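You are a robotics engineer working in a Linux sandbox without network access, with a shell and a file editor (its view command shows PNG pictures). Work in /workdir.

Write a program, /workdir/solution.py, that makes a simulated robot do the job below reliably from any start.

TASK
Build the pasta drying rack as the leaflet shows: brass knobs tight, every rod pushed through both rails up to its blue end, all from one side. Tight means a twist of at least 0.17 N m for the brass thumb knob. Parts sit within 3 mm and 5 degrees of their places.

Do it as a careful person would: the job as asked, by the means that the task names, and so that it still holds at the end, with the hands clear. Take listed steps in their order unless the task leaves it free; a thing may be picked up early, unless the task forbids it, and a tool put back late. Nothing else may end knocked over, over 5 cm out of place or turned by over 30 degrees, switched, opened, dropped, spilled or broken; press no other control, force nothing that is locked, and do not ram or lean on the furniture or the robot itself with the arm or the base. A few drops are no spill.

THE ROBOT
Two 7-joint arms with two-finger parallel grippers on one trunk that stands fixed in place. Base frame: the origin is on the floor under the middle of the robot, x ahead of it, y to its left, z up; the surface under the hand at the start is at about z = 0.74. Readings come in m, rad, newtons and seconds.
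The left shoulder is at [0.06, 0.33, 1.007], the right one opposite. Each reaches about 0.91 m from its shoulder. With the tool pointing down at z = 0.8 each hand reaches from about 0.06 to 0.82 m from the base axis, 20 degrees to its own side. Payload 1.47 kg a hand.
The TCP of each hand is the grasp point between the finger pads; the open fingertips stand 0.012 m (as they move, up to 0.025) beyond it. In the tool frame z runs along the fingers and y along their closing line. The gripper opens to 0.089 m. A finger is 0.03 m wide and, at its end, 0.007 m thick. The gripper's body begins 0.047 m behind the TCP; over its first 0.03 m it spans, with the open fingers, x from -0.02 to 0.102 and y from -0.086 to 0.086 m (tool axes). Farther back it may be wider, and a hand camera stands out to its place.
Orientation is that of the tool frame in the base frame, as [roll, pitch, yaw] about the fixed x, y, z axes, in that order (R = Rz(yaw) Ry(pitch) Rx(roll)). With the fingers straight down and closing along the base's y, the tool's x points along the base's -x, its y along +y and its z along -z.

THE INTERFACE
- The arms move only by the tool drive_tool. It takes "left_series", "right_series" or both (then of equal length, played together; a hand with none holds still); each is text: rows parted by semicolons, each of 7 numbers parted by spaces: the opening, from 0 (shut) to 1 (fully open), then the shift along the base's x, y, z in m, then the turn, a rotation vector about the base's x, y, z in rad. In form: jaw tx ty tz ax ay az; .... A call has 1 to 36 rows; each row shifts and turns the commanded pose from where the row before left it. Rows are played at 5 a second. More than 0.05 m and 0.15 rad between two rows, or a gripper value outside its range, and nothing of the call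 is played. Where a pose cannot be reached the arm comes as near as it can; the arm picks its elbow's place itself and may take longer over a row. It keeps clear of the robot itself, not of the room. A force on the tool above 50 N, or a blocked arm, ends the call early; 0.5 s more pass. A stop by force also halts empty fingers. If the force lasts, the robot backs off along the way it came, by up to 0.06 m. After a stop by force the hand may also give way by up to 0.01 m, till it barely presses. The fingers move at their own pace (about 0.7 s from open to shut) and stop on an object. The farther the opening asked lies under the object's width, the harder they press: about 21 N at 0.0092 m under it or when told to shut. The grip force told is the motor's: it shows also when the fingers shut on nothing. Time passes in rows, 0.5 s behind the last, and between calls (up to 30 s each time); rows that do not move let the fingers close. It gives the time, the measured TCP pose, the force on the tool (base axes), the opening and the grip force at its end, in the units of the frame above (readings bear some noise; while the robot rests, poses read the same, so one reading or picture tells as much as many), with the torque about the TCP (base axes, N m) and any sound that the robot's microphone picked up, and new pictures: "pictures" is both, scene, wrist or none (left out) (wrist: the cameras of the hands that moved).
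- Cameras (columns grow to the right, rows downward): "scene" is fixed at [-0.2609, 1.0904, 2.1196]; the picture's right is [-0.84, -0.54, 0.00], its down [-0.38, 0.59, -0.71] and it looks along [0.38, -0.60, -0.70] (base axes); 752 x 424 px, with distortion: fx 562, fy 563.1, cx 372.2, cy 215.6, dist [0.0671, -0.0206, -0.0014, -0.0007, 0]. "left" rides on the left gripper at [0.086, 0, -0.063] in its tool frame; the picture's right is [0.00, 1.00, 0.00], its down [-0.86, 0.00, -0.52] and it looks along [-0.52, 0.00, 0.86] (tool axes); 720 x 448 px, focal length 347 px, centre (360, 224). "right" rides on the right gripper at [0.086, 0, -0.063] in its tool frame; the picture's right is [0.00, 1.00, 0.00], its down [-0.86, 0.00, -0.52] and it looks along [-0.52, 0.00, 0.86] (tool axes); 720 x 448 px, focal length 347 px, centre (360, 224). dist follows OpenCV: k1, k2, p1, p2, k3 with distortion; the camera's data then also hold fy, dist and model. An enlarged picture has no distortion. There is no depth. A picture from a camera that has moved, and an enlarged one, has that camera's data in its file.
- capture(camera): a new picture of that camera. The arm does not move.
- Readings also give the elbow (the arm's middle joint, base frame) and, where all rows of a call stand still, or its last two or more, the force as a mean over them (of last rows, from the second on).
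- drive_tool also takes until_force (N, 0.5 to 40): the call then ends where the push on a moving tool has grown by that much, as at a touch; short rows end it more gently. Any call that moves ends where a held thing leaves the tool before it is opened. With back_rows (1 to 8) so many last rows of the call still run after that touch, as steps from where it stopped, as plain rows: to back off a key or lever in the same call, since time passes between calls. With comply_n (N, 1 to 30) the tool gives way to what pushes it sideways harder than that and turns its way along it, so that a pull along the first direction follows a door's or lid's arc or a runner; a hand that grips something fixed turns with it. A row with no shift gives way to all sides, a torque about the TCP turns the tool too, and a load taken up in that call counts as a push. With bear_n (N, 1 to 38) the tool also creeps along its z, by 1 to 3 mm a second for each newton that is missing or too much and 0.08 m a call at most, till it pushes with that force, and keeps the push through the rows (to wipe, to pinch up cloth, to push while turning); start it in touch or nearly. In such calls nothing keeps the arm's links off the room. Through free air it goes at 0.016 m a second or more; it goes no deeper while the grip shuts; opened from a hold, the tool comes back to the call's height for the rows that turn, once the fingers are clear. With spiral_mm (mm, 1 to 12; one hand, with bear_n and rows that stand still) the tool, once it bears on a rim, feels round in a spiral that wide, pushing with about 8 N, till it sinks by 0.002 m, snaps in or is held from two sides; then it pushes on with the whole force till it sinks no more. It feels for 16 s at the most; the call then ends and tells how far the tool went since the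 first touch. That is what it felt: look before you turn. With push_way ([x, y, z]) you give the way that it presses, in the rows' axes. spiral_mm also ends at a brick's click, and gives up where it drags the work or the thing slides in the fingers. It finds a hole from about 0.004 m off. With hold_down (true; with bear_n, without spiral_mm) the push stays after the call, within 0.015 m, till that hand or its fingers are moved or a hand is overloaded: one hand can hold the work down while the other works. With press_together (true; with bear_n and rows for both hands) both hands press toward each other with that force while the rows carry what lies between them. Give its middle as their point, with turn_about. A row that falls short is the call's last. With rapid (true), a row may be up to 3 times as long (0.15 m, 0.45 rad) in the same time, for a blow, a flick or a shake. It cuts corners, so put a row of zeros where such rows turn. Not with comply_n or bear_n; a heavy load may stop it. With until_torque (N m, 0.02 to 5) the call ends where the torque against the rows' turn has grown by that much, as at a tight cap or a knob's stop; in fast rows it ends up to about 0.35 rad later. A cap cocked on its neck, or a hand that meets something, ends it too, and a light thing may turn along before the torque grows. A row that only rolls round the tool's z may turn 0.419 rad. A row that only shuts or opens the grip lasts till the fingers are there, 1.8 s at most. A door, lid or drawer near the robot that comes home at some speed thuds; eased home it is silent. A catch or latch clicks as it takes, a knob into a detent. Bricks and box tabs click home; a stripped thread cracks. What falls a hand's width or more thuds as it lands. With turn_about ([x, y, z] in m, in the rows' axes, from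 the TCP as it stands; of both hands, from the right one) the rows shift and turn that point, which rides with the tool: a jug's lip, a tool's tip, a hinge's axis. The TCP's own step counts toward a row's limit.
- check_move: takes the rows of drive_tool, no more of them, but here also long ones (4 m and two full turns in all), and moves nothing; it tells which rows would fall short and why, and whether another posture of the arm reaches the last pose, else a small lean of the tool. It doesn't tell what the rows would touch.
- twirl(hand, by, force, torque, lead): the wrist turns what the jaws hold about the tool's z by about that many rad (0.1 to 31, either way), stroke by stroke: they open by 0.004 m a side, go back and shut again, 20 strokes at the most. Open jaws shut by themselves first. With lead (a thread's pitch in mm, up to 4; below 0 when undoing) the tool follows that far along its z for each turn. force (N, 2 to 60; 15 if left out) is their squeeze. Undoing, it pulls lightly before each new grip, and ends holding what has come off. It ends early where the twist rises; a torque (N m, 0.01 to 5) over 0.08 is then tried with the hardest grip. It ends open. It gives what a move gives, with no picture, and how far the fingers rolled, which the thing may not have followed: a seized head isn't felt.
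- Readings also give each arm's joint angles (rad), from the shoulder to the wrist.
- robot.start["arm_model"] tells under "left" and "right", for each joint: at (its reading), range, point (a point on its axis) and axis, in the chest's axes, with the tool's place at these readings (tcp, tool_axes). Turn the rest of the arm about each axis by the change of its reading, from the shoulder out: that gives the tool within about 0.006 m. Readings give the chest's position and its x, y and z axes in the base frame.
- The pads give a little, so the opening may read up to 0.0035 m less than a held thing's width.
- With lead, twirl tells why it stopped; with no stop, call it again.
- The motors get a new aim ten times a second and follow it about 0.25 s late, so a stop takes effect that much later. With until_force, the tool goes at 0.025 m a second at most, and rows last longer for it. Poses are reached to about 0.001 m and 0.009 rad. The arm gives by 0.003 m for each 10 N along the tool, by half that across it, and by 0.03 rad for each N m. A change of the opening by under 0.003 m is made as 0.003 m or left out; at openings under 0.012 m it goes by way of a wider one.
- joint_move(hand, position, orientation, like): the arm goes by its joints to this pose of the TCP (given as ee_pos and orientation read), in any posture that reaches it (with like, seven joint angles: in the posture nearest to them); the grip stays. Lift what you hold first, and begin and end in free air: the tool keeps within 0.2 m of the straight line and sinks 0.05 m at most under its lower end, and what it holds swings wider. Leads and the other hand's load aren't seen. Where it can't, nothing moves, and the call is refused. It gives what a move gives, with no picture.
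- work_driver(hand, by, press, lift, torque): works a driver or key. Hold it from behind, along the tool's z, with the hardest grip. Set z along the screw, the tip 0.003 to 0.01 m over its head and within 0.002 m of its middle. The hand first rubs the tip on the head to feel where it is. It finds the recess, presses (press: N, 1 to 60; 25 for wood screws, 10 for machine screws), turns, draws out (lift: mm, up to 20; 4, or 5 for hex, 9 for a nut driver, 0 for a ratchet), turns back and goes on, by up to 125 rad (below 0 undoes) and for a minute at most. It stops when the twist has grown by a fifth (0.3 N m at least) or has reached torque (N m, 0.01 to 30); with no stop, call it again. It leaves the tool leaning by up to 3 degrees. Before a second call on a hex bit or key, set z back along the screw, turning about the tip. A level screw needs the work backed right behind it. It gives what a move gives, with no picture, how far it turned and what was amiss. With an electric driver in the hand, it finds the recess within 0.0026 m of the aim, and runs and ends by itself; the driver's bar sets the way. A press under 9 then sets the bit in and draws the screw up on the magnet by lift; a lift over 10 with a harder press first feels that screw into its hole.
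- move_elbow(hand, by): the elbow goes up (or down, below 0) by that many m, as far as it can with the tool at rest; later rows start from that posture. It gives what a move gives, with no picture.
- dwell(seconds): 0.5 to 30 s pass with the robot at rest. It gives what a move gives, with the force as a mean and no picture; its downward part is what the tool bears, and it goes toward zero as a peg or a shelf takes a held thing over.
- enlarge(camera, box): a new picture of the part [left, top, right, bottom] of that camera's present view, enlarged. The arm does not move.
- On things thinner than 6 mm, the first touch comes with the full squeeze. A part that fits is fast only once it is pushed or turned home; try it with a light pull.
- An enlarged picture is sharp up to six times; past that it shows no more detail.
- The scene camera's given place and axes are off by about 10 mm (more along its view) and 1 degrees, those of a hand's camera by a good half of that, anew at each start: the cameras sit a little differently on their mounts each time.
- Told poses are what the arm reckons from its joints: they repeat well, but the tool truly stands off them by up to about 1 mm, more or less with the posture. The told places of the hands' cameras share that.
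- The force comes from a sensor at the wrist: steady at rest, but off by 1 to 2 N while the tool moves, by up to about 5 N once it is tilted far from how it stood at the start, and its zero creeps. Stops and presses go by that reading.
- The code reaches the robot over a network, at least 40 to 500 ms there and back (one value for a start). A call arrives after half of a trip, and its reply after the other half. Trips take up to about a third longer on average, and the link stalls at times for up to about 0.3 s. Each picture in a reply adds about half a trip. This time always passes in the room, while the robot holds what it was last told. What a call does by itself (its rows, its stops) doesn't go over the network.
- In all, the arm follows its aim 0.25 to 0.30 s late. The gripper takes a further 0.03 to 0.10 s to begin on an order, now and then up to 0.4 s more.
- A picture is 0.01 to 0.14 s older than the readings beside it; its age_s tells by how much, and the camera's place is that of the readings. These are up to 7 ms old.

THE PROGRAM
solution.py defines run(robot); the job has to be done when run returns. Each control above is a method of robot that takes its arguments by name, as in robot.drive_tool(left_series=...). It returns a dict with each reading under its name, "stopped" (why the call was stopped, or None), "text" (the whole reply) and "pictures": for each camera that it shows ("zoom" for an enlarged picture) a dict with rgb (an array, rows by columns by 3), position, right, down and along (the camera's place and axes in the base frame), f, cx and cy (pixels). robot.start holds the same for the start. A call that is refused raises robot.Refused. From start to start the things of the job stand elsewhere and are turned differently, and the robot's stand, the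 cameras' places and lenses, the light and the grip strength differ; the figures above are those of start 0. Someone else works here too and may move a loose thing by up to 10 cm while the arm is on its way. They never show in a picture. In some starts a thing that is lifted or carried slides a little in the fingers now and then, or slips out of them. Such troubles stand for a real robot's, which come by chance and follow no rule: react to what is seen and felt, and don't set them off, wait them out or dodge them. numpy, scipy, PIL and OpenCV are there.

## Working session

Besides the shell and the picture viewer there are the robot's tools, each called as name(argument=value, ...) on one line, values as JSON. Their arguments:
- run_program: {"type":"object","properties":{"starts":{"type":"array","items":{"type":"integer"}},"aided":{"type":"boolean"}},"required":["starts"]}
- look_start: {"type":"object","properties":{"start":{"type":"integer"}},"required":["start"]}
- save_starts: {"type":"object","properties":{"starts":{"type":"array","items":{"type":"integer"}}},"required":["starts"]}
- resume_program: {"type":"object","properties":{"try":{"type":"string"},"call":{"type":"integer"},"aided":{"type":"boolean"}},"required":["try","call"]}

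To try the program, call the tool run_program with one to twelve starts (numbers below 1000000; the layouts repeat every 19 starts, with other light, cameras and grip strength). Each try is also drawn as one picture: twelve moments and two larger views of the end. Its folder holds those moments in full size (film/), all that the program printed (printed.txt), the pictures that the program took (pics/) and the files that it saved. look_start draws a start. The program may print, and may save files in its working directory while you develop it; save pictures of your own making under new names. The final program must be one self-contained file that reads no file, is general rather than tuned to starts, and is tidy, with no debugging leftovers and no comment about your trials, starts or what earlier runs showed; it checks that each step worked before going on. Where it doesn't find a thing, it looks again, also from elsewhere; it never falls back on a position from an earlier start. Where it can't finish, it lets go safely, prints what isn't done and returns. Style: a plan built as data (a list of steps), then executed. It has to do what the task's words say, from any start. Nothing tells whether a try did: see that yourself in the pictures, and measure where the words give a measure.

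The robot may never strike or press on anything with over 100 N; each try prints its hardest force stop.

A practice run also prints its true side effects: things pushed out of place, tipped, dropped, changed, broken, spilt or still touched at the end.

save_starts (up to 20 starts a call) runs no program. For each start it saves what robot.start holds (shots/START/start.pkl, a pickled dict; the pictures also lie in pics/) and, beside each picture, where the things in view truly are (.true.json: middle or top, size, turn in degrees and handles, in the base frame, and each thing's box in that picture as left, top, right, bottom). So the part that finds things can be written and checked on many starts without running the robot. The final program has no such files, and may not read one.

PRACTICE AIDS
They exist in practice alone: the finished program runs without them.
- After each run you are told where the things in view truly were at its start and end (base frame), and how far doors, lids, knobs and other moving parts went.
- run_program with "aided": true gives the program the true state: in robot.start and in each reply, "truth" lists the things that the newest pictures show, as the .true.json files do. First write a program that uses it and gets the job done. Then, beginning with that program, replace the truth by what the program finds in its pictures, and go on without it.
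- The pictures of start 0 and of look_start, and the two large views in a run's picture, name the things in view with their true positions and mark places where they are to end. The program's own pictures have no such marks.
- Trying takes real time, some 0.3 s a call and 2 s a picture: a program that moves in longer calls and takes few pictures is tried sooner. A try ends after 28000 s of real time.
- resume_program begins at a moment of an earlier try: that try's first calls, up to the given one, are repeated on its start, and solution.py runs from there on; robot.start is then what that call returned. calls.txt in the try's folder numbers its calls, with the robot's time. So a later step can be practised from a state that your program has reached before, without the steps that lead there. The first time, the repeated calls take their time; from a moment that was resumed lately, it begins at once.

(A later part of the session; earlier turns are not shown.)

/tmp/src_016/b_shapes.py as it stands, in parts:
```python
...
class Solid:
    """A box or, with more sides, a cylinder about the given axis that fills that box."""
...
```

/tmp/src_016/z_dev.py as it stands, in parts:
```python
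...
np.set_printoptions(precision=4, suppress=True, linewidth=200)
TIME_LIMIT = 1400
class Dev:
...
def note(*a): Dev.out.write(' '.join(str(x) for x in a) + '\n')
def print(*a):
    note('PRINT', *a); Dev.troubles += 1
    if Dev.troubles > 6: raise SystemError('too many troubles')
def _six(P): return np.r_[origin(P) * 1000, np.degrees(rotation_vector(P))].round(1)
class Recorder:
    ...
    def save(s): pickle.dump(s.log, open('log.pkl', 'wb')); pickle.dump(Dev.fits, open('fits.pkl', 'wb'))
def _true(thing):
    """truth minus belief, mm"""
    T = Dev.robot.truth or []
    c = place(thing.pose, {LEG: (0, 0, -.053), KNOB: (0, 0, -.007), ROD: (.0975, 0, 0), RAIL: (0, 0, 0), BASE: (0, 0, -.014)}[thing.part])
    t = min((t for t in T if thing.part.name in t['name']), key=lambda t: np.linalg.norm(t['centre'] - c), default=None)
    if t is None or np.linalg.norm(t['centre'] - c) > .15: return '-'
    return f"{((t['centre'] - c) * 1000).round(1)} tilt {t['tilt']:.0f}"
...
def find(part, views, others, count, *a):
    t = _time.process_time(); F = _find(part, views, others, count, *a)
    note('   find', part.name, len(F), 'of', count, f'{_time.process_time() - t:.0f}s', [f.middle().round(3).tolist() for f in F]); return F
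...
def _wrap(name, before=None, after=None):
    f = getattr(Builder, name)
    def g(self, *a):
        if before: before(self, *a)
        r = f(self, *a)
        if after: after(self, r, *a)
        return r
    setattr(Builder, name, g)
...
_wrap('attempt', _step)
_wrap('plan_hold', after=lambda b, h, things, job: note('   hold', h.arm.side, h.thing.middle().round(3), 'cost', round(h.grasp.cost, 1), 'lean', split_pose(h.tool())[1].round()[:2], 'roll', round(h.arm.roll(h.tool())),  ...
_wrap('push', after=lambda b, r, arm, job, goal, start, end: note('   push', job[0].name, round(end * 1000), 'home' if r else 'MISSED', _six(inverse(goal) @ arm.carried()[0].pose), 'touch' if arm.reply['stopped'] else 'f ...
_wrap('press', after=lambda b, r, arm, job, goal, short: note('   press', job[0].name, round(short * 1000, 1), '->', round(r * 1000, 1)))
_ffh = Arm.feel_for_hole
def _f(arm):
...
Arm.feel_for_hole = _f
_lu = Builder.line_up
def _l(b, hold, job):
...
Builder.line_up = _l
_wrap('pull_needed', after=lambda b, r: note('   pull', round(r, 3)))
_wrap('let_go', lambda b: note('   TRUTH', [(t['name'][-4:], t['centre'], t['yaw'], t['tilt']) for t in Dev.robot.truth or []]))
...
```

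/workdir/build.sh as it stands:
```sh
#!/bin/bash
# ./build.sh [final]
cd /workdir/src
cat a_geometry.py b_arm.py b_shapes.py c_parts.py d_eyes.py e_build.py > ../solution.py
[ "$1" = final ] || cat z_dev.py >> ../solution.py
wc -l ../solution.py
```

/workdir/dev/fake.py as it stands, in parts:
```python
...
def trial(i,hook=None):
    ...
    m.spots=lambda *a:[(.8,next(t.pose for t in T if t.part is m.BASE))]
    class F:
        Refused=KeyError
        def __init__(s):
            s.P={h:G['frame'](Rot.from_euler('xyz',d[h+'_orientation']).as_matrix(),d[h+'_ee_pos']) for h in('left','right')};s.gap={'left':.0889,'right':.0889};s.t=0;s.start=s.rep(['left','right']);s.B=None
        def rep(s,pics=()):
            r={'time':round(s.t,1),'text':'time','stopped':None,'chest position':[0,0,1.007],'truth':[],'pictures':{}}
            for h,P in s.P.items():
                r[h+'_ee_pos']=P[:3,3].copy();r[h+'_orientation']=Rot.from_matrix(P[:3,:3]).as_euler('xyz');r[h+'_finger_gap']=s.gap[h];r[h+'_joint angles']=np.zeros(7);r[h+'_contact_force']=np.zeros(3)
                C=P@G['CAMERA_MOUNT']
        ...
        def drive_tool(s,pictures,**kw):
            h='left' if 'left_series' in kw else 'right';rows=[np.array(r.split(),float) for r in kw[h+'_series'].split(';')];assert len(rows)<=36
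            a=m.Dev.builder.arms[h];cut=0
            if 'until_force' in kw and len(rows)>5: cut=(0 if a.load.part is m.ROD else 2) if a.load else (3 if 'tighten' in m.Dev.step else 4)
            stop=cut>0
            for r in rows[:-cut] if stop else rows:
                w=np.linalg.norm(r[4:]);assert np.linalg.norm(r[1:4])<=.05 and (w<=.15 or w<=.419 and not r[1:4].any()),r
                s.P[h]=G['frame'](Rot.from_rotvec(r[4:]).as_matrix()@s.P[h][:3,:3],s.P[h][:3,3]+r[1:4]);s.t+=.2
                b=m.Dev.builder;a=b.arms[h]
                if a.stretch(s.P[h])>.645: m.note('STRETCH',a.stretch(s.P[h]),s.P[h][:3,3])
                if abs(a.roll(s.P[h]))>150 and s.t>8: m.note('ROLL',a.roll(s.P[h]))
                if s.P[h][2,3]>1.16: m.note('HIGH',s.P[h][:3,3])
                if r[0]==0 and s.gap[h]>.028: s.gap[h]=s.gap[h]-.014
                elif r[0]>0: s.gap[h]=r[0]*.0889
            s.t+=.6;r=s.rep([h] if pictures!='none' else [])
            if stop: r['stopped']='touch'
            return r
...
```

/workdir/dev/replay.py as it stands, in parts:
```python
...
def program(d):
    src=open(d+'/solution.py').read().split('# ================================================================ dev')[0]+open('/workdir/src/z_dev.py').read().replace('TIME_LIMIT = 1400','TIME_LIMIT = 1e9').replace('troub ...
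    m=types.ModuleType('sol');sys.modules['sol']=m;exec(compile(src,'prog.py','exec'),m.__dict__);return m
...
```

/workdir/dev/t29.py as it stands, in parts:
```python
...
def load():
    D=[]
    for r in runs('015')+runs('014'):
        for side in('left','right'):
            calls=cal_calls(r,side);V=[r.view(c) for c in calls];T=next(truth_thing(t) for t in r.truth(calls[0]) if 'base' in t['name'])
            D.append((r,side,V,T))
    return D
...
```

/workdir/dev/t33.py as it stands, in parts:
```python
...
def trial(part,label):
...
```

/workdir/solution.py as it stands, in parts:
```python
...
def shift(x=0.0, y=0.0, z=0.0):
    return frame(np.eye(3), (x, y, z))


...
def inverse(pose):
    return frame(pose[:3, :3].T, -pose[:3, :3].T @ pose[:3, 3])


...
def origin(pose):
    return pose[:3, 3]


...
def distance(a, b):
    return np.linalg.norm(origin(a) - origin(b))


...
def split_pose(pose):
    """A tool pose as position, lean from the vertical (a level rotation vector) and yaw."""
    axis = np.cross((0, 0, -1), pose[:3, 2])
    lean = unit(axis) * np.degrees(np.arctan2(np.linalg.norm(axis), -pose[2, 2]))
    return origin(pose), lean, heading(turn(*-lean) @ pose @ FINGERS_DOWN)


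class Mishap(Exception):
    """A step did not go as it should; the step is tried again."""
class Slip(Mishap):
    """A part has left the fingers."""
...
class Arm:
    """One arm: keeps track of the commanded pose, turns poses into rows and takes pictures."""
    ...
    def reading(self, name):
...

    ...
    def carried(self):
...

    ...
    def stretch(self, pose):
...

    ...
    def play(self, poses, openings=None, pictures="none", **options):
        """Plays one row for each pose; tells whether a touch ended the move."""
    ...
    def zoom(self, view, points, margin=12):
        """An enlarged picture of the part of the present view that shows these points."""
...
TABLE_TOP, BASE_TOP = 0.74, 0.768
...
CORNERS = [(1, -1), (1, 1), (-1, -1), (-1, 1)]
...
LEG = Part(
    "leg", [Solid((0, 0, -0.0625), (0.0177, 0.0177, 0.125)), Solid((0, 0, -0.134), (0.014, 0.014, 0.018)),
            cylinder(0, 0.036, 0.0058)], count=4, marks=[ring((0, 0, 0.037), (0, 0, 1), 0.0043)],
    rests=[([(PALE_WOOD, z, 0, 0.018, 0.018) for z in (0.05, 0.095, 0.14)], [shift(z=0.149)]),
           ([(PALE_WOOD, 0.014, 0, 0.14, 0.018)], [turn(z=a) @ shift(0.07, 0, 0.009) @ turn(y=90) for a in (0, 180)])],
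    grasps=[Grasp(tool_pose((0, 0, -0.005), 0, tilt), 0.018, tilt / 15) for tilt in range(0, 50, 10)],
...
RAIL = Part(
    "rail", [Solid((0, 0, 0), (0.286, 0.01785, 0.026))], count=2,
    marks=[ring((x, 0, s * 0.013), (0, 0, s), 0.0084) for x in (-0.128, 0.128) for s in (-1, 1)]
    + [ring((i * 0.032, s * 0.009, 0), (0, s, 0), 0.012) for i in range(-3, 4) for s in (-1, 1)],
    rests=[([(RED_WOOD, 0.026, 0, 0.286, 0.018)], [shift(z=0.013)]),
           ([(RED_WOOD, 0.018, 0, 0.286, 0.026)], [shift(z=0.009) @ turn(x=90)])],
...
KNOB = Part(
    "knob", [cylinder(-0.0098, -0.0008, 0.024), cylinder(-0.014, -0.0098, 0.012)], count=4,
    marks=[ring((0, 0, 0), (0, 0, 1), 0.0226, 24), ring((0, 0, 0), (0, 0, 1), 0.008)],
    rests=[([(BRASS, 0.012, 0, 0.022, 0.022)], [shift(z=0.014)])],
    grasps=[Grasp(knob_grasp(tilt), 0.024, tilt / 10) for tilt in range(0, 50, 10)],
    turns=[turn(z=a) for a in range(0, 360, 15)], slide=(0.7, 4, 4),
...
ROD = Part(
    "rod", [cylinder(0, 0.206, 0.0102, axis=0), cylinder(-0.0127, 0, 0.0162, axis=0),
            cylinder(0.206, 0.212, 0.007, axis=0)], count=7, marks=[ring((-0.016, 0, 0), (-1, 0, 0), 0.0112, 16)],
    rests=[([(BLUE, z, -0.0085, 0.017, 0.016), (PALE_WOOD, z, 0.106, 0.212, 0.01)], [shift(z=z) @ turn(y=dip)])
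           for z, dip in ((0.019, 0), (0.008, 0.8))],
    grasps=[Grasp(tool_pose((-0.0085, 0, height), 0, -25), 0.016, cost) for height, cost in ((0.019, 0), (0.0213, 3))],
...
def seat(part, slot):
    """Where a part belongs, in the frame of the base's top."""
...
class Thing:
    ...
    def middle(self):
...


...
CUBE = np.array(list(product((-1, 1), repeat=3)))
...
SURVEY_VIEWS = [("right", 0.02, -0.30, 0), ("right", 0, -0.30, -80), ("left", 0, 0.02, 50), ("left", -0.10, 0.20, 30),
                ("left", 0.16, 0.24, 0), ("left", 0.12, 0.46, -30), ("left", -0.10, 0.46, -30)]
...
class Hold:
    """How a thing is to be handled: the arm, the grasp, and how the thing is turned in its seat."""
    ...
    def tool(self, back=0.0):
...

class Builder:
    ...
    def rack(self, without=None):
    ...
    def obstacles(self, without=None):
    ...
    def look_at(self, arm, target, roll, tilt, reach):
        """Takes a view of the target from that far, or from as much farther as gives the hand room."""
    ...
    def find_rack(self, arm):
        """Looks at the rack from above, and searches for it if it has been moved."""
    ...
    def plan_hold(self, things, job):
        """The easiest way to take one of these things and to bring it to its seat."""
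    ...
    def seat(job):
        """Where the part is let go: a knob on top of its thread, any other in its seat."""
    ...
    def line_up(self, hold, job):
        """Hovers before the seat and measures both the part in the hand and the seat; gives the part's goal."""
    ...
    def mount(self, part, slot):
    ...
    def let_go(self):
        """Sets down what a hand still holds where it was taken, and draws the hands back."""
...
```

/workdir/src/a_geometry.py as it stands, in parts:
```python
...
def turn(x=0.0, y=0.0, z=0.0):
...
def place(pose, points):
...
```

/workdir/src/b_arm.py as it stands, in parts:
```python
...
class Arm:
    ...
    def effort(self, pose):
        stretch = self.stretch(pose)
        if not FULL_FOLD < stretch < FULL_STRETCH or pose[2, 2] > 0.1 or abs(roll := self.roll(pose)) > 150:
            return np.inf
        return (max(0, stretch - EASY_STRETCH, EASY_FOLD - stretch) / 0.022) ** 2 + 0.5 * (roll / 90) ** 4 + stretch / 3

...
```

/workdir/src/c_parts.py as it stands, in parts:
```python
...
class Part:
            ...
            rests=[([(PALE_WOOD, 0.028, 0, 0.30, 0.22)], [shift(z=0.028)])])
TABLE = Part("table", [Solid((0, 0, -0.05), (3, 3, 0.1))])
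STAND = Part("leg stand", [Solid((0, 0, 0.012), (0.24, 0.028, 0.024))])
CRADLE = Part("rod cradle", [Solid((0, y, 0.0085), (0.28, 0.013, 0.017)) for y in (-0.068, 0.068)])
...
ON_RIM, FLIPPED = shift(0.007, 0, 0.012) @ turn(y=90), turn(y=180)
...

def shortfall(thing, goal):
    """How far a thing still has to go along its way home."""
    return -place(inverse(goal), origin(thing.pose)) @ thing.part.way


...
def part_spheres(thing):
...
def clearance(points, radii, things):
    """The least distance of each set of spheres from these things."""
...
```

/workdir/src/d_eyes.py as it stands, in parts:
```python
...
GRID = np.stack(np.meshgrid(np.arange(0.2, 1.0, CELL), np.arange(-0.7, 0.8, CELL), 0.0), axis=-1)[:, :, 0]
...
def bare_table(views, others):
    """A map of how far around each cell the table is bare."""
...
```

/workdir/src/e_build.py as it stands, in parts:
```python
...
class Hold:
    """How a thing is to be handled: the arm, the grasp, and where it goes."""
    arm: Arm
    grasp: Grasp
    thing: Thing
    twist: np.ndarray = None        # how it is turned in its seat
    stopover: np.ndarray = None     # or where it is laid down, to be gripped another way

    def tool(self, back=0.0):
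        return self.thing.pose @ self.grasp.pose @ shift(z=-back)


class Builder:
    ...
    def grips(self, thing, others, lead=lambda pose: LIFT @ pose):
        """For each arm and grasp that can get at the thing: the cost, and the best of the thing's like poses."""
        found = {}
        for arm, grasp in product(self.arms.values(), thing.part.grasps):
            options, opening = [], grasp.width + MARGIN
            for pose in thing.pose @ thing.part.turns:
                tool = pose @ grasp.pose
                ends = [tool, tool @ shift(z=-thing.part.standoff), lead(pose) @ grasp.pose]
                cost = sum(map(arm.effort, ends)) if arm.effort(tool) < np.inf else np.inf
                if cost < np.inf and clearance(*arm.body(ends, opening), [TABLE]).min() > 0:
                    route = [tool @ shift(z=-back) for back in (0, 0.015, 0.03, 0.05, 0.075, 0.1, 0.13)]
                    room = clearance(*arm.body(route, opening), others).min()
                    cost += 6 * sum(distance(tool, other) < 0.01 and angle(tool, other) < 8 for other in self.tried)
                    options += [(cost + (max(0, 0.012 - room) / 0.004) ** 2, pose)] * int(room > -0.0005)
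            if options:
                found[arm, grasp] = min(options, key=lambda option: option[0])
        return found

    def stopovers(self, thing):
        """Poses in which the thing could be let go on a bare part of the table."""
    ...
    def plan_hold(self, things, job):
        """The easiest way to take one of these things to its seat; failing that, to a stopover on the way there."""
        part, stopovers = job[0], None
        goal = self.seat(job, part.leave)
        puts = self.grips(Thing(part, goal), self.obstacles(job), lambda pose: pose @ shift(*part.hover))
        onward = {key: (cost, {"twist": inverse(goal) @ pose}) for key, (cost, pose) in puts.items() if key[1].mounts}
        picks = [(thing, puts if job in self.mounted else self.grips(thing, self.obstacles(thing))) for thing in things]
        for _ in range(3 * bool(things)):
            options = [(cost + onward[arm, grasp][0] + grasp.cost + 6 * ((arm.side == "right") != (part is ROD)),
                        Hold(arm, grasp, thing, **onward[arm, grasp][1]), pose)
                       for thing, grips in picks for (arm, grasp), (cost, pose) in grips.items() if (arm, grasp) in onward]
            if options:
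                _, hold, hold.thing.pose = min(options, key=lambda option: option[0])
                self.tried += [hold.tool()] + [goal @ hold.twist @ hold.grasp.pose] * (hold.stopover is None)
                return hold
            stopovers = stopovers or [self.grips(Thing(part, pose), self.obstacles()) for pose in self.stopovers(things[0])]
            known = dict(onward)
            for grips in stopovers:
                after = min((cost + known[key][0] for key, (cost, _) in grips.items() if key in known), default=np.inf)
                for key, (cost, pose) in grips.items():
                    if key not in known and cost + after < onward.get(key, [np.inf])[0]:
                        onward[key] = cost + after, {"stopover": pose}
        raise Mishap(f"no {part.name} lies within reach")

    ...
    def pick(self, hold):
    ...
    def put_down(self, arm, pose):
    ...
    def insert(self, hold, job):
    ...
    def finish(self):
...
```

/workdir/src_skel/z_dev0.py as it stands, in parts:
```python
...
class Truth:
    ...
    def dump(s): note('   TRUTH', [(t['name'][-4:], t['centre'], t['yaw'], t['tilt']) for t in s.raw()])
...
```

```bash
cd /workdir; python3 - <<'E'
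def sub(f,a,b):
    s=open(f).read();assert s.count(a)>=1,(f,a);open(f,'w').write(s.replace(a,b,1))
f='src/z_dev.py'
s=open(f).read()
i=s.index("_wrap('plan_hold'");j=s.index("_ffh = Arm")
s=s[:i]+'''def _hold(b, h, things, job):
    put = h.stopover @ h.grasp.pose if h.twist is None else b.seat(job) @ h.twist @ h.grasp.pose
    note('   hold', h.arm.side, h.thing.middle().round(3), 'grasp', job[0].grasps.index(h.grasp), 'lean', split_pose(h.tool())[1].round()[:2], split_pose(put)[1].round()[:2], 'roll', round(h.arm.roll(h.tool())), round(h.arm.roll(put)), 'stretch', round(h.arm.stretch(h.tool()), 2), round(h.arm.stretch(put), 2), *(['STOPOVER', _six(h.stopover)] if h.twist is None else []))
_wrap('plan_hold', after=_hold)
_wrap('push', after=lambda b, r, arm, job, goal: note('   push', job[0].name, 'home' if r else 'MISSED', _six(inverse(goal) @ arm.carried()[0].pose), 'touch' if arm.reply['stopped'] else 'free', arm.reading('contact_force').round(1)))
_wrap('press', lambda b, arm, job, goal: setattr(Dev, 'short', b.mounted[job]), lambda b, r, arm, job, goal: note('   press', job[0].name, round(Dev.short * 1000, 1), '->', round(r * 1000, 1)))
_wrap('draw_out', after=lambda b, r, *a: r or note('   STUCK'))
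_wrap('put_down', after=lambda b, r, arm, pose: note('   put_down', _six(pose), 'c', Dev.robot.calls))
'''+s[j:]
i=s.index("_lu = Builder.line_up");j=s.index("_wrap('pull_needed'")
s=s[:i]+s[j:]
s=s.replace("if Dev.troubles > 6:","if Dev.troubles > MAX_TROUBLES:").replace("TIME_LIMIT = 1400","TIME_LIMIT = 1400; MAX_TROUBLES = 6")
open(f,'w').write(s)
E
cat > dev/x_drop.py <<'E'

# ---- forced drops
TIME_LIMIT = 1250; MAX_TROUBLES = 99
Dev.drop = None; Dev.only = None; Dev.avoid = []; Dev.records = []
_play = Arm.play
def _p(arm, poses, openings=None, pictures="none", **options):
    if Dev.drop is not None and arm.load and len(poses) > 1:
        if Dev.drop < len(poses):
            k = max(int(Dev.drop), 0); Dev.drop = None; w = float(arm.reading('finger_gap')) + 0.006; arm.load = None
            note('   DROP at', origin(poses[k]).round(3), 'row', k, 'of', len(poses))
            poses = poses[:k + 4]; _play(arm, poses, [0] * k + [w] * (len(poses) - k)); raise Slip('forced')
        Dev.drop -= len(poses) + 2
    return _play(arm, poses, openings, pictures, **options)
Arm.play = _p
_ph = Builder.plan_hold
def _q(b, things, job):
    if job not in b.mounted and len(things) > 1:
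        things = [t for t in things if distance(shift(*t.middle()), shift(*Dev.only)) < .03] if Dev.only is not None else [t for t in things if all(np.linalg.norm(t.middle() - a) > .03 for a in Dev.avoid)]
    return _ph(b, things, job)
Builder.plan_hold = _q
def once(b, step, *d, tries=2):
    Dev.step = step.__name__ + ' ' + ' '.join(str(getattr(x, 'name', x)) for x in d); note('===', Dev.step, 't', Dev.robot.time, 'call', Dev.robot.calls); Dev.robot.save(); b.tried = []
    for k in range(tries):
        try:
            if k: survey1(b)
            step(b, *d); return True
        except (Mishap, b.robot.Refused) as m:
            note('PRINT Trouble', m); b.let_go()
    return False
def survey1(b):
    first = Dev.robot.calls; twist = (0, 35, -35)[b.surveys % 3]; b.surveys += 1
    views = b.find_rack(b.arms['right']) + [b.look_at(b.arms[side], b.middle + (x, y, 0), roll + twist, 25, 0.42) for side, x, y, roll in SURVEY_VIEWS]
    old, b.loose = b.loose, []
    for part in (ROD, LEG, RAIL, KNOB):
        keep = [t for t in old if t.part is part]
        if part is getattr(Dev, 'kind', None) or not keep: b.loose += find(part, views, b.obstacles(), part.count - sum(j[0] is part for j in b.mounted))
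        else: b.loose += keep
    b.bare = bare_table(views, b.obstacles())
    return views, [t for l in Dev.robot.log[first:] for t in l['reply'].get('truth') or []]
def closeups(b, at, part):
    arm = b.arms['left' if at[1] > b.middle[1] else 'right']; out = []
    for roll in (-70, 0, 70):
        v = b.look_at(arm, at, roll, 25, 0.19 if part is KNOB else 0.25); out.append(v.call)
        if part is KNOB: out.append(arm.zoom(v, at + 0.022 * CUBE).call)
    return out
def record(b, **kw):
    Dev.records.append(dict(kw, mounts={h: a.mount for h, a in b.arms.items()}, base=b.base, mounted={(j[0].name, j[1]): s for j, s in b.mounted.items()}, fixtures=[(t.part.name, t.pose) for t in b.fixtures], avoid=list(Dev.avoid)))
    pickle.dump(Dev.records, open('records.pkl', 'wb'))
def drop(b, part, slot):
    Dev.kind = part; Dev.only = None; job = part, slot
    hold = b.plan_hold([t for t in b.loose if t.part is part], job)
    try:
        Dev.drop = Dev.rng.uniform(0, 15); b.pick(hold); b.line_up(hold, job); Dev.drop = 0; hold.arm.play([hold.arm.aim] * 3)
    except Slip: pass
    finally: Dev.drop = None
    b.let_go(); before = [(t.part.name, t.pose) for t in b.loose]
    known = [t.middle() for t in b.loose + b.rack() if t.part is part] + Dev.avoid
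    views, T = survey1(b)
    new = [t for t in T if part.name in t['name'].split() and all(np.linalg.norm(t['centre'] - k) > .016 for k in known)]
    note('   FELL', part.name, [(t['centre'], t['yaw'], t['tilt']) for t in new[:1] + new[-1:]])
    at = np.array(new[-1]['centre']) if new else None
    record(b, what='drop', part=part.name, before=before, survey=[v.call for v in views], truth=new[-1] if new else None, close=closeups(b, at, part) if new else [])
    if new:
        Dev.avoid.append(at)
        if part is not KNOB and any(t.part is part and np.linalg.norm(t.middle() - at) < .02 for t in b.loose):
            Dev.only = at
            if once(b, Builder.mount, part, slot, tries=1): Dev.avoid.pop()
            Dev.only = None
def lay(b, thing, rest):
    picks = b.grips(thing, b.obstacles(thing)); options = []
    for pose in b.stopovers(thing):
        if abs(pose[2, 2] - rest[2, 2]) < .1:
            options += [(c + picks[k][0], k, p) for k, (c, p) in b.grips(Thing(KNOB, pose), b.obstacles(thing)).items() if k in picks]
    if not options: raise Mishap('no way to lay')
    c, k, p = min(options, key=lambda o: o[0]); thing.pose = picks[k][1]
    h = Hold(*k, thing, stopover=p); _hold(b, h, [], (KNOB, 0)); b.pick(h); b.put_down(h.arm, p)
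    thing = Thing(KNOB, shift(z=-.004) @ p); before = [(t.part.name, t.pose) for t in b.loose]; b.loose.append(thing)
    record(b, what='laid', part='knob', before=before, pose=thing.pose, close=closeups(b, thing.middle(), KNOB))
    note('   LAID', _true(thing)); return thing
def flip(b, slot):
    Dev.kind = KNOB
    thing = min((t for t in b.loose if t.part is KNOB and all(np.linalg.norm(t.middle() - a) > .03 for a in Dev.avoid)), key=lambda t: abs(t.pose[0, 3] - .5))
    thing.pose = shift(*thing.middle()[:2], TABLE_TOP + .014)
    thing = lay(b, lay(b, thing, ON_RIM), FLIPPED)
    if slot is None: lay(b, lay(b, thing, ON_RIM), np.eye(4))
    else:
        Dev.only = thing.middle()
        try: b.mount(KNOB, slot)
        finally: Dev.only = None
def experiment(b):
    x = next(t['centre'][0] for t in Dev.robot.start['truth'] + Dev.robot.truth if 'base' in t['name']) if Dev.robot.truth else Dev.x
    Dev.rng = np.random.default_rng(int(Dev.robot.start['left_ee_pos'][1] * 1e4)); M = Builder.mount
    if round(x * 1000) % 2:
        steps = [(flip, None), (M, LEG, CORNERS[0]), (drop, LEG, CORNERS[1]), (drop, LEG, CORNERS[2]), (drop, LEG, CORNERS[3]), (drop, RAIL, -1), (drop, RAIL, 1)]
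    else:
        steps = [(M, LEG, c) for c in CORNERS] + [(M, RAIL, -1), (M, RAIL, 1), (flip, CORNERS[Dev.rng.integers(4)])] + [(drop, KNOB, c) for c in CORNERS[:3]] + [(drop, ROD, h) for h in (3, 2, 1, 0)]
    for s in steps:
        if s[0] is drop and s[1] is RAIL and sum(j[0] is LEG for j in b.mounted) < 4: b.no_rails = True
        once(b, *s, tries=2 if s[0] is M else 1)
_mount = Builder.mount
def _m(b, part, slot):
    if part is RAIL and getattr(b, 'no_rails', 0): raise Mishap('legs missing')
    return _mount(b, part, slot)
_m.__name__ = 'mount'; Builder.mount = _m
PLAN = PLAN[:7] + [('x', experiment), PLAN[-1]]
E
./build.sh; grep -n "^PLAN" -A12 solution.py | head -14; python3 - <<'E'
import json
for i in range(19):
    t=[t for c in('scene','left','right') for t in json.load(open(f'/workdir/shots/{i}/pics/000_{c}.true.json'))['things'] if 'base' in t['name']][0];print(i,t['centre'][0],round(t['centre'][0]*1000)%2,end=' | ')
E
```

```text
1450 ../solution.py
1336:PLAN = [
1337-    ("raise the hands", Builder.get_ready),
1338-    ("find the base", Builder.find_base),
1339-    *[(f"calibrate the {side} camera", Builder.calibrate, side) for side in ("left", "right")],
1340-    ("find the parts", Builder.survey),
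1341-    ("note their holders", Builder.note_holders),
1342-    ("bring the base within reach", Builder.draw_in),
1343-    *[(f"leg {corner}", Builder.mount, LEG, corner) for corner in CORNERS],
1344-    *[(f"rail {side}", Builder.mount, RAIL, side) for side in (-1, 1)],
1345-    *[step for corner in CORNERS for step in ((f"knob {corner}", Builder.mount, KNOB, corner),
1346-                                              (f"tighten knob {corner}", Builder.tighten, corner))],
1347-    *[(f"rod {hole}", Builder.mount, ROD, hole) for hole in HOLES],
1348-    ("clear the hands", Builder.finish),
0 0.504 0 | 1 0.437 1 | 2 0.532 0 | 3 0.569 1 | 4 0.599 1 | 5 0.508 0 | 6 0.496 0 | 7 0.534 0 | 8 0.627 1 | 9 0.531 1 | 10 0.574 0 | 11 0.604 0 | 12 0.568 0 | 13 0.611 1 | 14 0.631 1 | 15 0.611 1 | 16 0.435 1 | 17 0.538 0 | 18 0.486 0 | 
```

```bash
cd /workdir; python3 - <<'E'
f='dev/fake.py';s=open(f).read()
s=s.replace("    class F:","    m.bare_table=lambda v,o:np.float32(np.minimum(m.clearance(m.GRID[:,:,None]+(0,0,.745),0,o),np.minimum(m.GRID[...,0]-.33,.85-m.GRID[...,0])).clip(0));m.Dev.x=float(os.environ.get('X',0))\n    class F:")
s=s.replace("(0 if a.load.part is m.ROD else 2) if a.load else (3 if 'tighten' in m.Dev.step else 4)","(0 if a.load.part is m.ROD else 2) if a.load else (3 if 'tighten' in m.Dev.step else 5)")
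open(f,'w').write(s)
E
./build.sh; (time python3 dev/fake.py 'PRINT|STRETCH|ROLL|HIGH|Error|END|line |hold' 0) 2>&1 | cut -c1-180 | head -60
```

```text
1450 ../solution.py
##### 0
  File "/workdir/solution.py", line 1448, in run
  File "/workdir/solution.py", line 1355, in run
  File "/workdir/solution.py", line 1423, in g
  File "/workdir/solution.py", line 1328, in attempt
  File "/workdir/solution.py", line 942, in calibrate
  File "/workdir/solution.py", line 917, in look_at
  File "/workdir/solution.py", line 890, in travel
  File "/workdir/solution.py", line 881, in room
  File "/workdir/solution.py", line 533, in clearance
AttributeError: 'Part' object has no attribute 'pose'
END t 7.8 calls 4

real	0m1.670s
user	0m0.803s
sys	0m0.144s
```

```bash
cd /workdir; python3 - <<'E'
def sub(f,a,b):
    s=open(f).read();assert s.count(a)>=1,(f,a);open(f,'w').write(s.replace(a,b,1))
f='src/c_parts.py'
sub(f,'''TABLE = Part("table", [Solid((0, 0, -0.05), (3, 3, 0.1))])\n''','')
sub(f,'''def shortfall(''','''TABLE = Thing(Part("table", [Solid((0, 0, -0.05), (3, 3, 0.1))]), shift(z=TABLE_TOP))


def shortfall(''')
E
./build.sh; (time python3 dev/fake.py 'PRINT|STRETCH|ROLL|HIGH|Error|END|line |hold' 0) 2>&1 | cut -c1-180 | head -60
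```

```text
1452 ../solution.py
##### 0
=== note_holders  t 77.2 call 42
   hold left [0.408 0.395 0.826] grasp 2 lean [ -0. -20.] [ -5. -19.] roll -11 25 stretch 0.22 0.57
PRINT Trouble in mount: the leg is not between the fingers
   hold left [0.408 0.395 0.826] grasp 1 lean [ -0. -10.] [ -2. -10.] roll -11 25 stretch 0.26 0.61
PRINT Trouble in mount: the leg is not between the fingers
   hold left [0.468 0.395 0.826] grasp 3 lean [ -0. -30.] [ -7. -29.] roll -9 25 stretch 0.23 0.54
PRINT Trouble in mount: the leg is not between the fingers
   hold left [0.528 0.395 0.826] grasp 3 lean [ -0. -30.] [-29.   7.] roll -8 -65 stretch 0.29 0.6
PRINT Trouble in mount: the leg is not between the fingers
   hold left [0.408 0.395 0.826] grasp 4 lean [40. -0.] [-10. -39.] roll 79 25 stretch 0.29 0.51
PRINT Trouble in mount: the leg is not between the fingers
PRINT Not done: leg (1, -1), leg (1, 1), leg (-1, -1), leg (-1, 1), rail -1, rail 1, knob (1, -1), tighten knob (1, -1), knob (1, 1), tighten knob (1, 1), knob (-1, -1), tighten kn
END t 232.0 calls 145

real	0m7.504s
user	0m6.807s
sys	0m0.217s
```

```bash
cd /workdir; sed -i 's/if r\[0\]==0 and s.gap\[h\]>.028: s.gap\[h\]=s.gap\[h\]-.014/if r[0]==0 and not s.shut: s.gap[h]=s.gap[h]-.010/; s/elif r\[0\]>0: s.gap\[h\]=r\[0\]\*.0889/elif r[0]>0: s.gap[h]=r[0]*.0889\n                s.shut=r[0]==0/; s/s.t=0;s.start/s.t=0;s.shut=0;s.start/' dev/fake.py; sed -i 's|max(0, stretch - EASY_STRETCH, EASY_FOLD - stretch) / 0.022) \*\* 2 + 0.5 \* (roll / 90) \*\* 4 + stretch / 3|strain / 0.022) ** 2 + 0.5 * (roll / 90) ** 4 + stretch / 3|; s|^        return (strain|        strain = max(0, stretch - EASY_STRETCH, (EASY_FOLD - stretch) / 2)\n        return (strain|' src/b_arm.py; ./build.sh; (time python3 dev/fake.py 'PRINT|STRETCH|ROLL|HIGH|Error|END|line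 |hold ' 0) 2>&1 | cut -c1-180 | head -60; (python3 dev/fake.py 'PRINT|STRETCH|ROLL|HIGH|Error|END|line ' 1 2 3 4 5 6 7 8 9 > /tmp/f1 & python3 dev/fake.py 'PRINT|STRETCH|ROLL|HIGH|Error|END|line ' 10 11 12 13 14 15 16 17 18 > /tmp/f2; wait; cat /tmp/f1 /tmp/f2 | cut -c1-150 | paste -sd' ' | sed 's/#####/\n/g' | cut -c1-400)
```

```text
1453 ../solution.py
##### 0
   hold left [0.408 0.395 0.826] grasp 2 lean [ -0. -20.] [ -5. -19.] roll -11 25 stretch 0.22 0.57
   hold left [0.468 0.395 0.826] grasp 0 lean [0. 0.] [0. 0.] roll -9 12 stretch 0.36 0.59
   hold left [0.528 0.395 0.826] grasp 0 lean [0. 0.] [0. 0.] roll -8 38 stretch 0.42 0.43
   hold left [0.588 0.395 0.826] grasp 0 lean [0. 0.] [0. 0.] roll -7 19 stretch 0.47 0.36
   hold left [0.487 0.182 0.753] grasp 0 lean [-0.  0.] [0. 0.] roll 22 31 stretch 0.38 0.54
   hold left [0.532 0.248 0.753] grasp 0 lean [-0.  0.] [0. 0.] roll 13 15 stretch 0.4 0.48
   hold left [0.396 0.499 0.749] grasp 2 lean [20. -0.] [-10. -17.] roll 63 10 stretch 0.27 0.57
   hold left [0.416 0.459 0.749] grasp 1 lean [  3. -10.] [-5. -9.] roll -5 -3 stretch 0.26 0.56
   hold left [0.328 0.405 0.749] grasp 0 lean [0. 0.] [0. 0.] roll -61 38 stretch 0.2 0.46
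   hold left [0.348 0.365 0.749] grasp 0 lean [0. 0.] [0. 0.] roll -7 19 stretch 0.21 0.38
   hold right [ 0.344 -0.282  0.759] grasp 0 lean [ 25. -14.] [ 21. -20.] roll -74 -122 stretch 0.2 0.39
   hold right [ 0.386 -0.282  0.759] grasp 0 lean [ 25. -14.] [ 21. -20.] roll -76 -124 stretch 0.24 0.36
   hold right [ 0.426 -0.282  0.759] grasp 0 lean [ 25. -14.] [ 21. -20.] roll -77 -127 stretch 0.27 0.33
   hold right [ 0.47  -0.282  0.759] grasp 0 lean [ 25. -14.] [ 21. -20.] roll -78 -129 stretch 0.31 0.31
   hold right [ 0.51  -0.282  0.759] grasp 0 lean [ 25. -14.] [ 21. -20.] roll -79 -132 stretch 0.35 0.29
   hold right [ 0.554 -0.282  0.759] grasp 0 lean [ 25. -14.] [ 21. -20.] roll -79 -135 stretch 0.39 0.26
   hold right [ 0.596 -0.282  0.759] grasp 0 lean [ 25. -14.] [24. -6.] roll -80 -141 stretch 0.43 0.29
PRINT The rack is built.
END t 845.8 calls 403

real	0m14.905s
user	0m14.216s
sys	0m0.436s

 1 PRINT The rack is built. END t 848.4 calls 403 
 2 PRINT The rack is built. END t 843.2 calls 403 
 3 PRINT The rack is built. END t 850.8 calls 403 
 4 PRINT Trouble in mount: no knob lies within reach PRINT The rack is built. END t 888.0 calls 430 
 5 PRINT The rack is built. END t 848.0 calls 403 
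 6 PRINT The rack is built. END t 850.6 calls 403 
 7 PRINT The rack is built. END t 846.8 calls 403 
 8 PRINT The rack is built. END t 879.8 calls 414 
 9 PRINT Trouble in mount: no knob lies within reach PRINT The rack is built. END t 876.4 calls 423 
 10 PRINT The rack is built. END t 862.4 calls 412 
 11 PRINT Trouble in mount: no knob lies within reach PRINT The rack is built. END t 899.0 calls 432 
 12 PRINT Trouble in mount: no knob lies within reach PRINT The rack is built. END t 892.6 calls 430 
 13 PRINT The rack is built. END t 857.8 calls 410 
 14 PRINT The rack is built. END t 864.4 calls 410 
 15 PRINT The rack is built. END t 865.6 calls 410 
 16 PRINT The rack is built. END t 844.4 calls 403 
 17 PRINT The rack is built. END t 850.8 calls 403 
 18 PRINT The rack is built. END t 843.2 calls 403
```

```bash
cd /workdir; python3 dev/fake.py 'PRINT|find knob|hold .*0.749' 4 9 11 12 | cut -c1-170
```

```text
##### 4
   find knob 4 of 4 0s [[0.542, 0.34, 0.749], [0.534, 0.502, 0.749], [0.522, 0.38, 0.749], [0.514, 0.542, 0.749]]
   hold left [0.542 0.34  0.749] grasp 2 lean [-14. -14.] [ -7. -19.] roll -46 14 stretch 0.35 0.6
   hold left [0.514 0.542 0.749] grasp 1 lean [10. -0.] [-3. -9.] roll 65 1 stretch 0.41 0.58
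   hold left [0.534 0.502 0.749] grasp 0 lean [-0.  0.] [0. 0.] roll -5 27 stretch 0.43 0.49
PRINT Trouble in mount: no knob lies within reach
   find knob 1 of 1 0s [[0.542, 0.34, 0.749]]
   hold left [0.542 0.34  0.749] grasp 0 lean [0. 0.] [0. 0.] roll -1 25 stretch 0.41 0.4
PRINT The rack is built.
##### 9
   find knob 4 of 4 0s [[0.347, 0.427, 0.749], [0.487, 0.286, 0.749], [0.327, 0.467, 0.749], [0.467, 0.326, 0.749]]
   hold left [0.487 0.286 0.749] grasp 3 lean [-21. -21.] [ -8. -29.] roll -40 20 stretch 0.27 0.58
   hold left [0.327 0.467 0.749] grasp 0 lean [-0.  0.] [-0.  0.] roll 63 40 stretch 0.22 0.59
   hold left [0.347 0.427 0.749] grasp 0 lean [-0.  0.] [0. 0.] roll -4 54 stretch 0.23 0.58
PRINT Trouble in mount: no knob lies within reach
   find knob 1 of 1 0s [[0.347, 0.427, 0.749]]
   hold left [0.347 0.427 0.749] grasp 0 lean [-0.  0.] [0. 0.] roll -4 46 stretch 0.23 0.44
PRINT The rack is built.
##### 11
   find knob 4 of 4 0s [[0.59, 0.343, 0.749], [0.781, 0.33, 0.749], [0.57, 0.383, 0.749], [0.761, 0.37, 0.749]]
   hold left [0.781 0.33  0.749] grasp 2 lean [-14. -14.] [ -7. -19.] roll -45 17 stretch 0.59 0.6
   hold left [0.59  0.343 0.749] grasp 1 lean [-9. -5.] [-4. -9.] roll -61 4 stretch 0.44 0.57
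   hold left [0.761 0.37  0.749] grasp 1 lean [-9. -5.] [-4. -9.] roll -63 31 stretch 0.61 0.46
PRINT Trouble in mount: no knob lies within reach
   find knob 1 of 1 0s [[0.59, 0.343, 0.749]]
   hold left [0.59  0.343 0.749] grasp 0 lean [-0.  0.] [0. 0.] roll 59 30 stretch 0.45 0.4
PRINT The rack is built.
##### 12
   find knob 4 of 4 0s [[0.7, 0.296, 0.749], [0.586, 0.347, 0.749], [0.68, 0.336, 0.749], [0.566, 0.387, 0.749]]
   hold left [0.7   0.296 0.749] grasp 2 lean [-14. -14.] [ -9. -18.] roll -42 9 stretch 0.51 0.58
   hold left [0.68  0.336 0.749] grasp 1 lean [ -0. -10.] [-5. -9.] roll -1 -4 stretch 0.5 0.57
   hold left [0.586 0.347 0.749] grasp 0 lean [0. 0.] [0. 0.] roll -77 37 stretch 0.45 0.46
PRINT Trouble in mount: no knob lies within reach
   find knob 1 of 1 0s [[0.7, 0.296, 0.749]]
   hold left [0.7   0.296 0.749] grasp 0 lean [0. 0.] [0. 0.] roll 3 17 stretch 0.56 0.39
PRINT The rack is built.
```

```bash
cd /workdir; cat > dev/t41.py <<'E'
import sys,time,re,numpy as np,collections
sys.path.insert(0,'/workdir/dev');import fake
kinds=sys.argv[1].split(',');res=collections.Counter()
for i in map(int,sys.argv[2:]):
    def hook(m,T):
        rng=np.random.default_rng(i);m.TIME_LIMIT=1e9;m.MAX_TROUBLES=1e9
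        def x(b):
            loose=list(b.loose)
            for kind in kinds*3:
                part={'leg':m.LEG,'rail':m.RAIL,'rim':m.KNOB,'flip':m.KNOB,'rod':m.ROD,'flipbase':m.KNOB,'upbase':m.KNOB}[kind]
                order=[m.LEG,m.RAIL,m.KNOB,m.ROD];k=order.index(part)
                b.loose=[t for t in loose if order.index(t.part)>k]
                slots={m.LEG:m.CORNERS,m.RAIL:[-1,1],m.KNOB:m.CORNERS,m.ROD:list(m.HOLES)}
                n=rng.integers(len(slots[part]));slot=slots[part][n]
                b.mounted={(p,s):0. for p in order[:k] for s in slots[p]};b.mounted.update({(part,s):0. for s in slots[part][:n]})
                rest={'leg':m.LYING,'rail':m.RAIL.rests[1][1][0],'rim':m.ON_RIM,'flip':m.FLIPPED,'flipbase':m.FLIPPED,'upbase':m.shift(z=.014),'rod':m.ROD.rests[1][1][0]@m.shift(x=-.1)}[kind]
                while 1:
                    p=b.middle+(rng.uniform(-.15,.2),rng.uniform(.1,.5)*(-1 if part is m.ROD else 1),0)
                    if 'base' in kind: p=m.place(b.base,(rng.uniform(-.13,.13),rng.uniform(-.09,.09),0))
                    t=m.Thing(part,m.shift(*p)@m.turn(z=rng.uniform(0,360)*(1 if part is not m.RAIL else .15)-27)@rest);S=m.part_spheres(t)
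                    if m.clearance(S[:,:3],S[:,3],b.obstacles()[int('base' in kind):])>.003 and S[:,0].min()>.33: break
                b.loose.append(t);b.bare=m.bare_table([],b.obstacles());m.note('CASE',kind,slot,t.middle().round(2),t.pose[:2,2].round(1) if part is not m.ROD else t.pose[:2,0].round(1));t0=time.time();b.tried=[]
                try: b.mount(part,slot);res[kind,'ok']+=1
                except m.Mishap as e: m.note('FAIL',e);b.let_go();res[kind,'fail']+=1
                m.note('TIME',round(time.time()-t0))
                b.finish()
        m.PLAN=m.PLAN[:7]+[('x',x)]
    o=fake.trial(i,hook).split('\n');print('####',i);print('\n'.join(l[:170] for l in o if re.search('CASE|FAIL|hold |STRETCH|ROLL|HIGH|Error|line |TIME [1-9][0-9]',l)))
print(sorted(res.items()))
E
(python3 dev/t41.py leg,rail,rod 0 3 8 > /tmp/f1 2>&1 & python3 dev/t41.py rim,flip 0 3 8 > /tmp/f2 2>&1; wait); cat /tmp/f1 /tmp/f2
```

```text
#### 0
CASE leg (-1, 1) [0.63 0.46 0.75] [-1.  -0.2]
   hold left [0.631 0.457 0.749] grasp 5 lean [ 10. -49.] [10. 39.] roll -1 18 stretch 0.35 0.53
CASE rail 1 [0.61 0.31 0.75] [ 0.4 -0.9]
   hold left [0.609 0.31  0.749] grasp 22 lean [-0.  0.] [-87.  22.] roll 26 13 stretch 0.47 0.46
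CASE rod 2 [ 0.7  -0.5   0.75] [-0.8 -0.6]
  File "/workdir/solution.py", line 1451, in run
  File "/workdir/solution.py", line 1358, in run
  File "/workdir/solution.py", line 1426, in g
  File "/workdir/solution.py", line 1331, in attempt
  File "/workdir/dev/t41.py", line 23, in x
  File "/workdir/solution.py", line 1236, in mount
    hold = self.fetch(job)
  File "/workdir/solution.py", line 1132, in fetch
    hold = self.plan_hold(things, job)
  File "/workdir/solution.py", line 1426, in g
  File "/workdir/solution.py", line 1084, in plan_hold
ValueError: matmul: Input operand 1 does not have enough dimensions (has 0, gufunc core with signature (n?,k),(k,m?)->(n?,m?) requires 1)
#### 3
CASE leg (-1, 1) [0.53 0.23 0.75] [ 0.4 -0.9]
   hold left [0.526 0.231 0.749] grasp 7 lean [23. 10.] [-65.   2.] roll -52 -64 stretch 0.49 0.32
CASE rail -1 [0.71 0.28 0.75] [ 0.2 -1. ]
   hold left [0.706 0.283 0.749] grasp 22 lean [-0.  0.] [-90.   3.] roll 18 35 stretch 0.57 0.47
CASE rod 1 [ 0.45 -0.43  0.75] [-0.4  0.9]
   hold right [ 0.454 -0.425  0.748] grasp 0 lean [22. 10.] [ 25. -15.] roll -41 -113 stretch 0.49 0.43
CASE leg (-1, 1) [0.61 0.27 0.75] [-1.  -0.2]
   hold left [0.608 0.27  0.749] grasp 6 lean [ 14. -58.] [ 1. 30.] roll 21 28 stretch 0.32 0.52
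CASE rail 1 [0.52 0.31 0.75] [ 0.3 -0.9]
   hold left [0.523 0.309 0.749] grasp 22 lean [-0.  0.] [-90.   3.] roll 21 21 stretch 0.39 0.46
CASE rod 2 [ 0.76 -0.37  0.75] [0.6 0.8]
   hold right [ 0.759 -0.369  0.748] grasp 0 lean [ 19. -16.] [ 25. -15.] roll -119 -111 stretch 0.52 0.46
CASE leg (-1, -1) [0.7  0.22 0.75] [-0.8  0.6]
   hold left [0.7   0.218 0.749] grasp 6 lean [-33. -50.] [30. -1.] roll -24 -44 stretch 0.42 0.59
CASE rail 1 [0.54 0.22 0.75] [ 0.1 -1. ]
   hold left [0.539 0.217 0.749] grasp 22 lean [-0.  0.] [-90.   3.] roll 17 21 stretch 0.42 0.46
CASE rod 0 [ 0.49 -0.46  0.75] [0.5 0.9]
   hold right [ 0.489 -0.458  0.748] grasp 0 lean [ 21. -12.] [ 25. -15.] roll -88 -114 stretch 0.38 0.4
#### 8
CASE leg (-1, -1) [0.82 0.11 0.75] [-0.2 -1. ]
FAIL no leg lies within reach
CASE rail -1 [0.78 0.15 0.75] [-0.1 -1. ]
  File "/workdir/solution.py", line 1451, in run
  File "/workdir/solution.py", line 1358, in run
  File "/workdir/solution.py", line 1426, in g
  File "/workdir/solution.py", line 1331, in attempt
  File "/workdir/dev/t41.py", line 23, in x
  File "/workdir/solution.py", line 1236, in mount
    hold = self.fetch(job)
  File "/workdir/solution.py", line 1132, in fetch
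    hold = self.plan_hold(things, job)
  File "/workdir/solution.py", line 1426, in g
  File "/workdir/solution.py", line 1084, in plan_hold
ValueError: matmul: Input operand 1 does not have enough dimensions (has 0, gufunc core with signature (n?,k),(k,m?)->(n?,m?) requires 1)
[(('leg', 'fail'), 1), (('leg', 'ok'), 4), (('rail', 'ok'), 4), (('rod', 'ok'), 3)]
#### 0
CASE rim (-1, 1) [0.64 0.46 0.75] [-1.  -0.2]
  File "/workdir/solution.py", line 1451, in run
  File "/workdir/solution.py", line 1358, in run
  File "/workdir/solution.py", line 1426, in g
  File "/workdir/solution.py", line 1331, in attempt
  File "/workdir/dev/t41.py", line 23, in x
  File "/workdir/solution.py", line 1236, in mount
    hold = self.fetch(job)
  File "/workdir/solution.py", line 1132, in fetch
    hold = self.plan_hold(things, job)
  File "/workdir/solution.py", line 1426, in g
  File "/workdir/solution.py", line 1084, in plan_hold
ValueError: matmul: Input operand 1 does not have enough dimensions (has 0, gufunc core with signature (n?,k),(k,m?)->(n?,m?) requires 1)
#### 3
CASE rim (-1, 1) [0.45 0.29 0.75] [-0.8  0.6]
  File "/workdir/solution.py", line 1451, in run
  File "/workdir/solution.py", line 1358, in run
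  File "/workdir/solution.py", line 1426, in g
  File "/workdir/solution.py", line 1331, in attempt
  File "/workdir/dev/t41.py", line 23, in x
  File "/workdir/solution.py", line 1236, in mount
    hold = self.fetch(job)
  File "/workdir/solution.py", line 1132, in fetch
    hold = self.plan_hold(things, job)
  File "/workdir/solution.py", line 1426, in g
  File "/workdir/solution.py", line 1084, in plan_hold
ValueError: matmul: Input operand 1 does not have enough dimensions (has 0, gufunc core with signature (n?,k),(k,m?)->(n?,m?) requires 1)
#### 8
CASE rim (-1, -1) [0.82 0.12 0.75] [-0.2 -1. ]
FAIL no knob lies within reach
TIME 22
CASE flip (1, 1) [0.78 0.15 0.75] [-0.  0.]
  File "/workdir/solution.py", line 1451, in run
  File "/workdir/solution.py", line 1358, in run
  File "/workdir/solution.py", line 1426, in g
  File "/workdir/solution.py", line 1331, in attempt
  File "/workdir/dev/t41.py", line 23, in x
  File "/workdir/solution.py", line 1236, in mount
    hold = self.fetch(job)
  File "/workdir/solution.py", line 1132, in fetch
    hold = self.plan_hold(things, job)
  File "/workdir/solution.py", line 1426, in g
  File "/workdir/solution.py", line 1084, in plan_hold
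ValueError: matmul: Input operand 1 does not have enough dimensions (has 0, gufunc core with signature (n?,k),(k,m?)->(n?,m?) requires 1)
[(('rim', 'fail'), 1)]
```

```bash
cd /workdir; python3 - <<'E'
def sub(f,a,b):
    s=open(f).read();assert s.count(a)>=1,(f,a);open(f,'w').write(s.replace(a,b,1))
f='src/e_build.py'
sub(f,"self.tried += [hold.tool()] + [goal @ hold.twist @ hold.grasp.pose] * (hold.stopover is None)","self.tried += [hold.tool(), (goal @ hold.twist if hold.stopover is None else hold.stopover) @ hold.grasp.pose]")
sub(f,"[TABLE]).min() > 0:","[TABLE]).min() > 0.001:")
sub(f,"    stopover: np.ndarray = None     # or","    stopover: np.ndarray = None     # or")
E
./build.sh; cat > /tmp/t.py <<'E'
import sys;sys.path.insert(0,'/workdir/dev');import fake,numpy as np
def hook(m,T):
    def x(b):
        b.mounted={(p,s):0. for p,ss in((m.LEG,m.CORNERS),(m.RAIL,(-1,1))) for s in ss};b.loose=[t for t in b.loose if t.part is m.ROD]
        for c in m.CORNERS:
            job=m.KNOB,c;g=b.grips(m.Thing(m.KNOB,b.seat(job)),b.obstacles(job),lambda p:p@m.shift(*m.KNOB.hover))
            print(c,[(a.side[0],m.KNOB.grasps.index(k),round(v[0],1)) for (a,k),v in g.items()])
        for yaw in range(0,360,45):
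            t=m.Thing(m.KNOB,m.shift(.55,.3,.74)@m.turn(z=yaw)@m.ON_RIM);g=b.grips(t,b.obstacles())
            print(yaw,[(a.side[0],m.KNOB.grasps.index(k),round(v[0],1)) for (a,k),v in g.items()])
        t=m.Thing(m.KNOB,m.shift(.55,.3,.74)@m.FLIPPED);g=b.grips(t,b.obstacles());print([(a.side[0],m.KNOB.grasps.index(k),round(v[0],1)) for (a,k),v in g.items()])
        k=m.KNOB.grasps[5];print(m.split_pose(k.pose))
    m.PLAN=m.PLAN[:7]+[('x',x)]
print(fake.trial(0,hook)[-300:])
E
python3 /tmp/t.py
```

```text
1453 ../solution.py
(1, -1) [('r', 0, np.float64(0.6)), ('r', 1, np.float64(0.5)), ('r', 2, np.float64(0.5)), ('r', 3, np.float64(0.4)), ('r', 4, np.float64(0.4)), ('r', 5, np.float64(0.7)), ('l', 1, np.float64(2.7)), ('l', 2, np.float64(0.6)), ('l', 3, np.float64(0.5)), ('l', 4, np.float64(0.5)), ('l', 5, np.float64(0.7))]
(1, 1) [('r', 1, np.float64(1.4)), ('r', 2, np.float64(0.6)), ('r', 3, np.float64(0.6)), ('r', 4, np.float64(0.5)), ('r', 5, np.float64(0.9)), ('l', 0, np.float64(1.9)), ('l', 1, np.float64(0.6)), ('l', 2, np.float64(0.5)), ('l', 3, np.float64(0.5)), ('l', 4, np.float64(0.4)), ('l', 5, np.float64(0.9))]
(-1, -1) [('r', 0, np.float64(0.5)), ('r', 1, np.float64(0.4)), ('r', 2, np.float64(0.4)), ('r', 3, np.float64(0.3)), ('r', 4, np.float64(0.3)), ('r', 5, np.float64(0.8)), ('l', 0, np.float64(0.5)), ('l', 1, np.float64(0.4)), ('l', 2, np.float64(0.4)), ('l', 3, np.float64(0.3)), ('l', 4, np.float64(0.3)), ('l', 5, np.float64(0.6))]
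(-1, 1) [('r', 0, np.float64(0.7)), ('r', 1, np.float64(0.6)), ('r', 2, np.float64(0.5)), ('r', 3, np.float64(0.5)), ('r', 4, np.float64(0.4)), ('r', 5, np.float64(1.2)), ('l', 0, np.float64(0.4)), ('l', 1, np.float64(0.3)), ('l', 2, np.float64(0.3)), ('l', 3, np.float64(0.2)), ('l', 4, np.float64(0.3)), ('l', 5, np.float64(2.6))]
0 [('l', 5, np.float64(0.5)), ('l', 6, np.float64(1.7))]
45 [('l', 5, np.float64(0.6)), ('l', 6, np.float64(0.5))]
90 [('l', 5, np.float64(2.0)), ('l', 6, np.float64(0.4))]
135 [('l', 5, np.float64(8.4)), ('l', 6, np.float64(0.5))]
180 [('l', 6, np.float64(2.2))]
225 [('l', 5, np.float64(6.8)), ('l', 6, np.float64(8.8))]
270 [('r', 5, np.float64(23.2)), ('l', 5, np.float64(1.6))]
315 [('l', 5, np.float64(0.6)), ('l', 6, np.float64(7.3))]
[('r', 7, np.float64(1.4)), ('l', 7, np.float64(0.3))]
(array([-0.0171,  0.    ,  0.0063]), array([  0., -65.,   0.]), np.float64(180.0))
.487, 0.182, 0.753], [0.532, 0.248, 0.753]]
   find knob 4 of 4 0s [[0.416, 0.459, 0.749], [0.348, 0.365, 0.749], [0.396, 0.499, 0.749], [0.328, 0.405, 0.749]]
=== note_holders  t 77.2 call 42
=== draw_in  t 77.2 call 42
   pull 0.0
=== x  t 77.2 call 42
PRINT The rack is built.
END t 77.2 calls 42
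```

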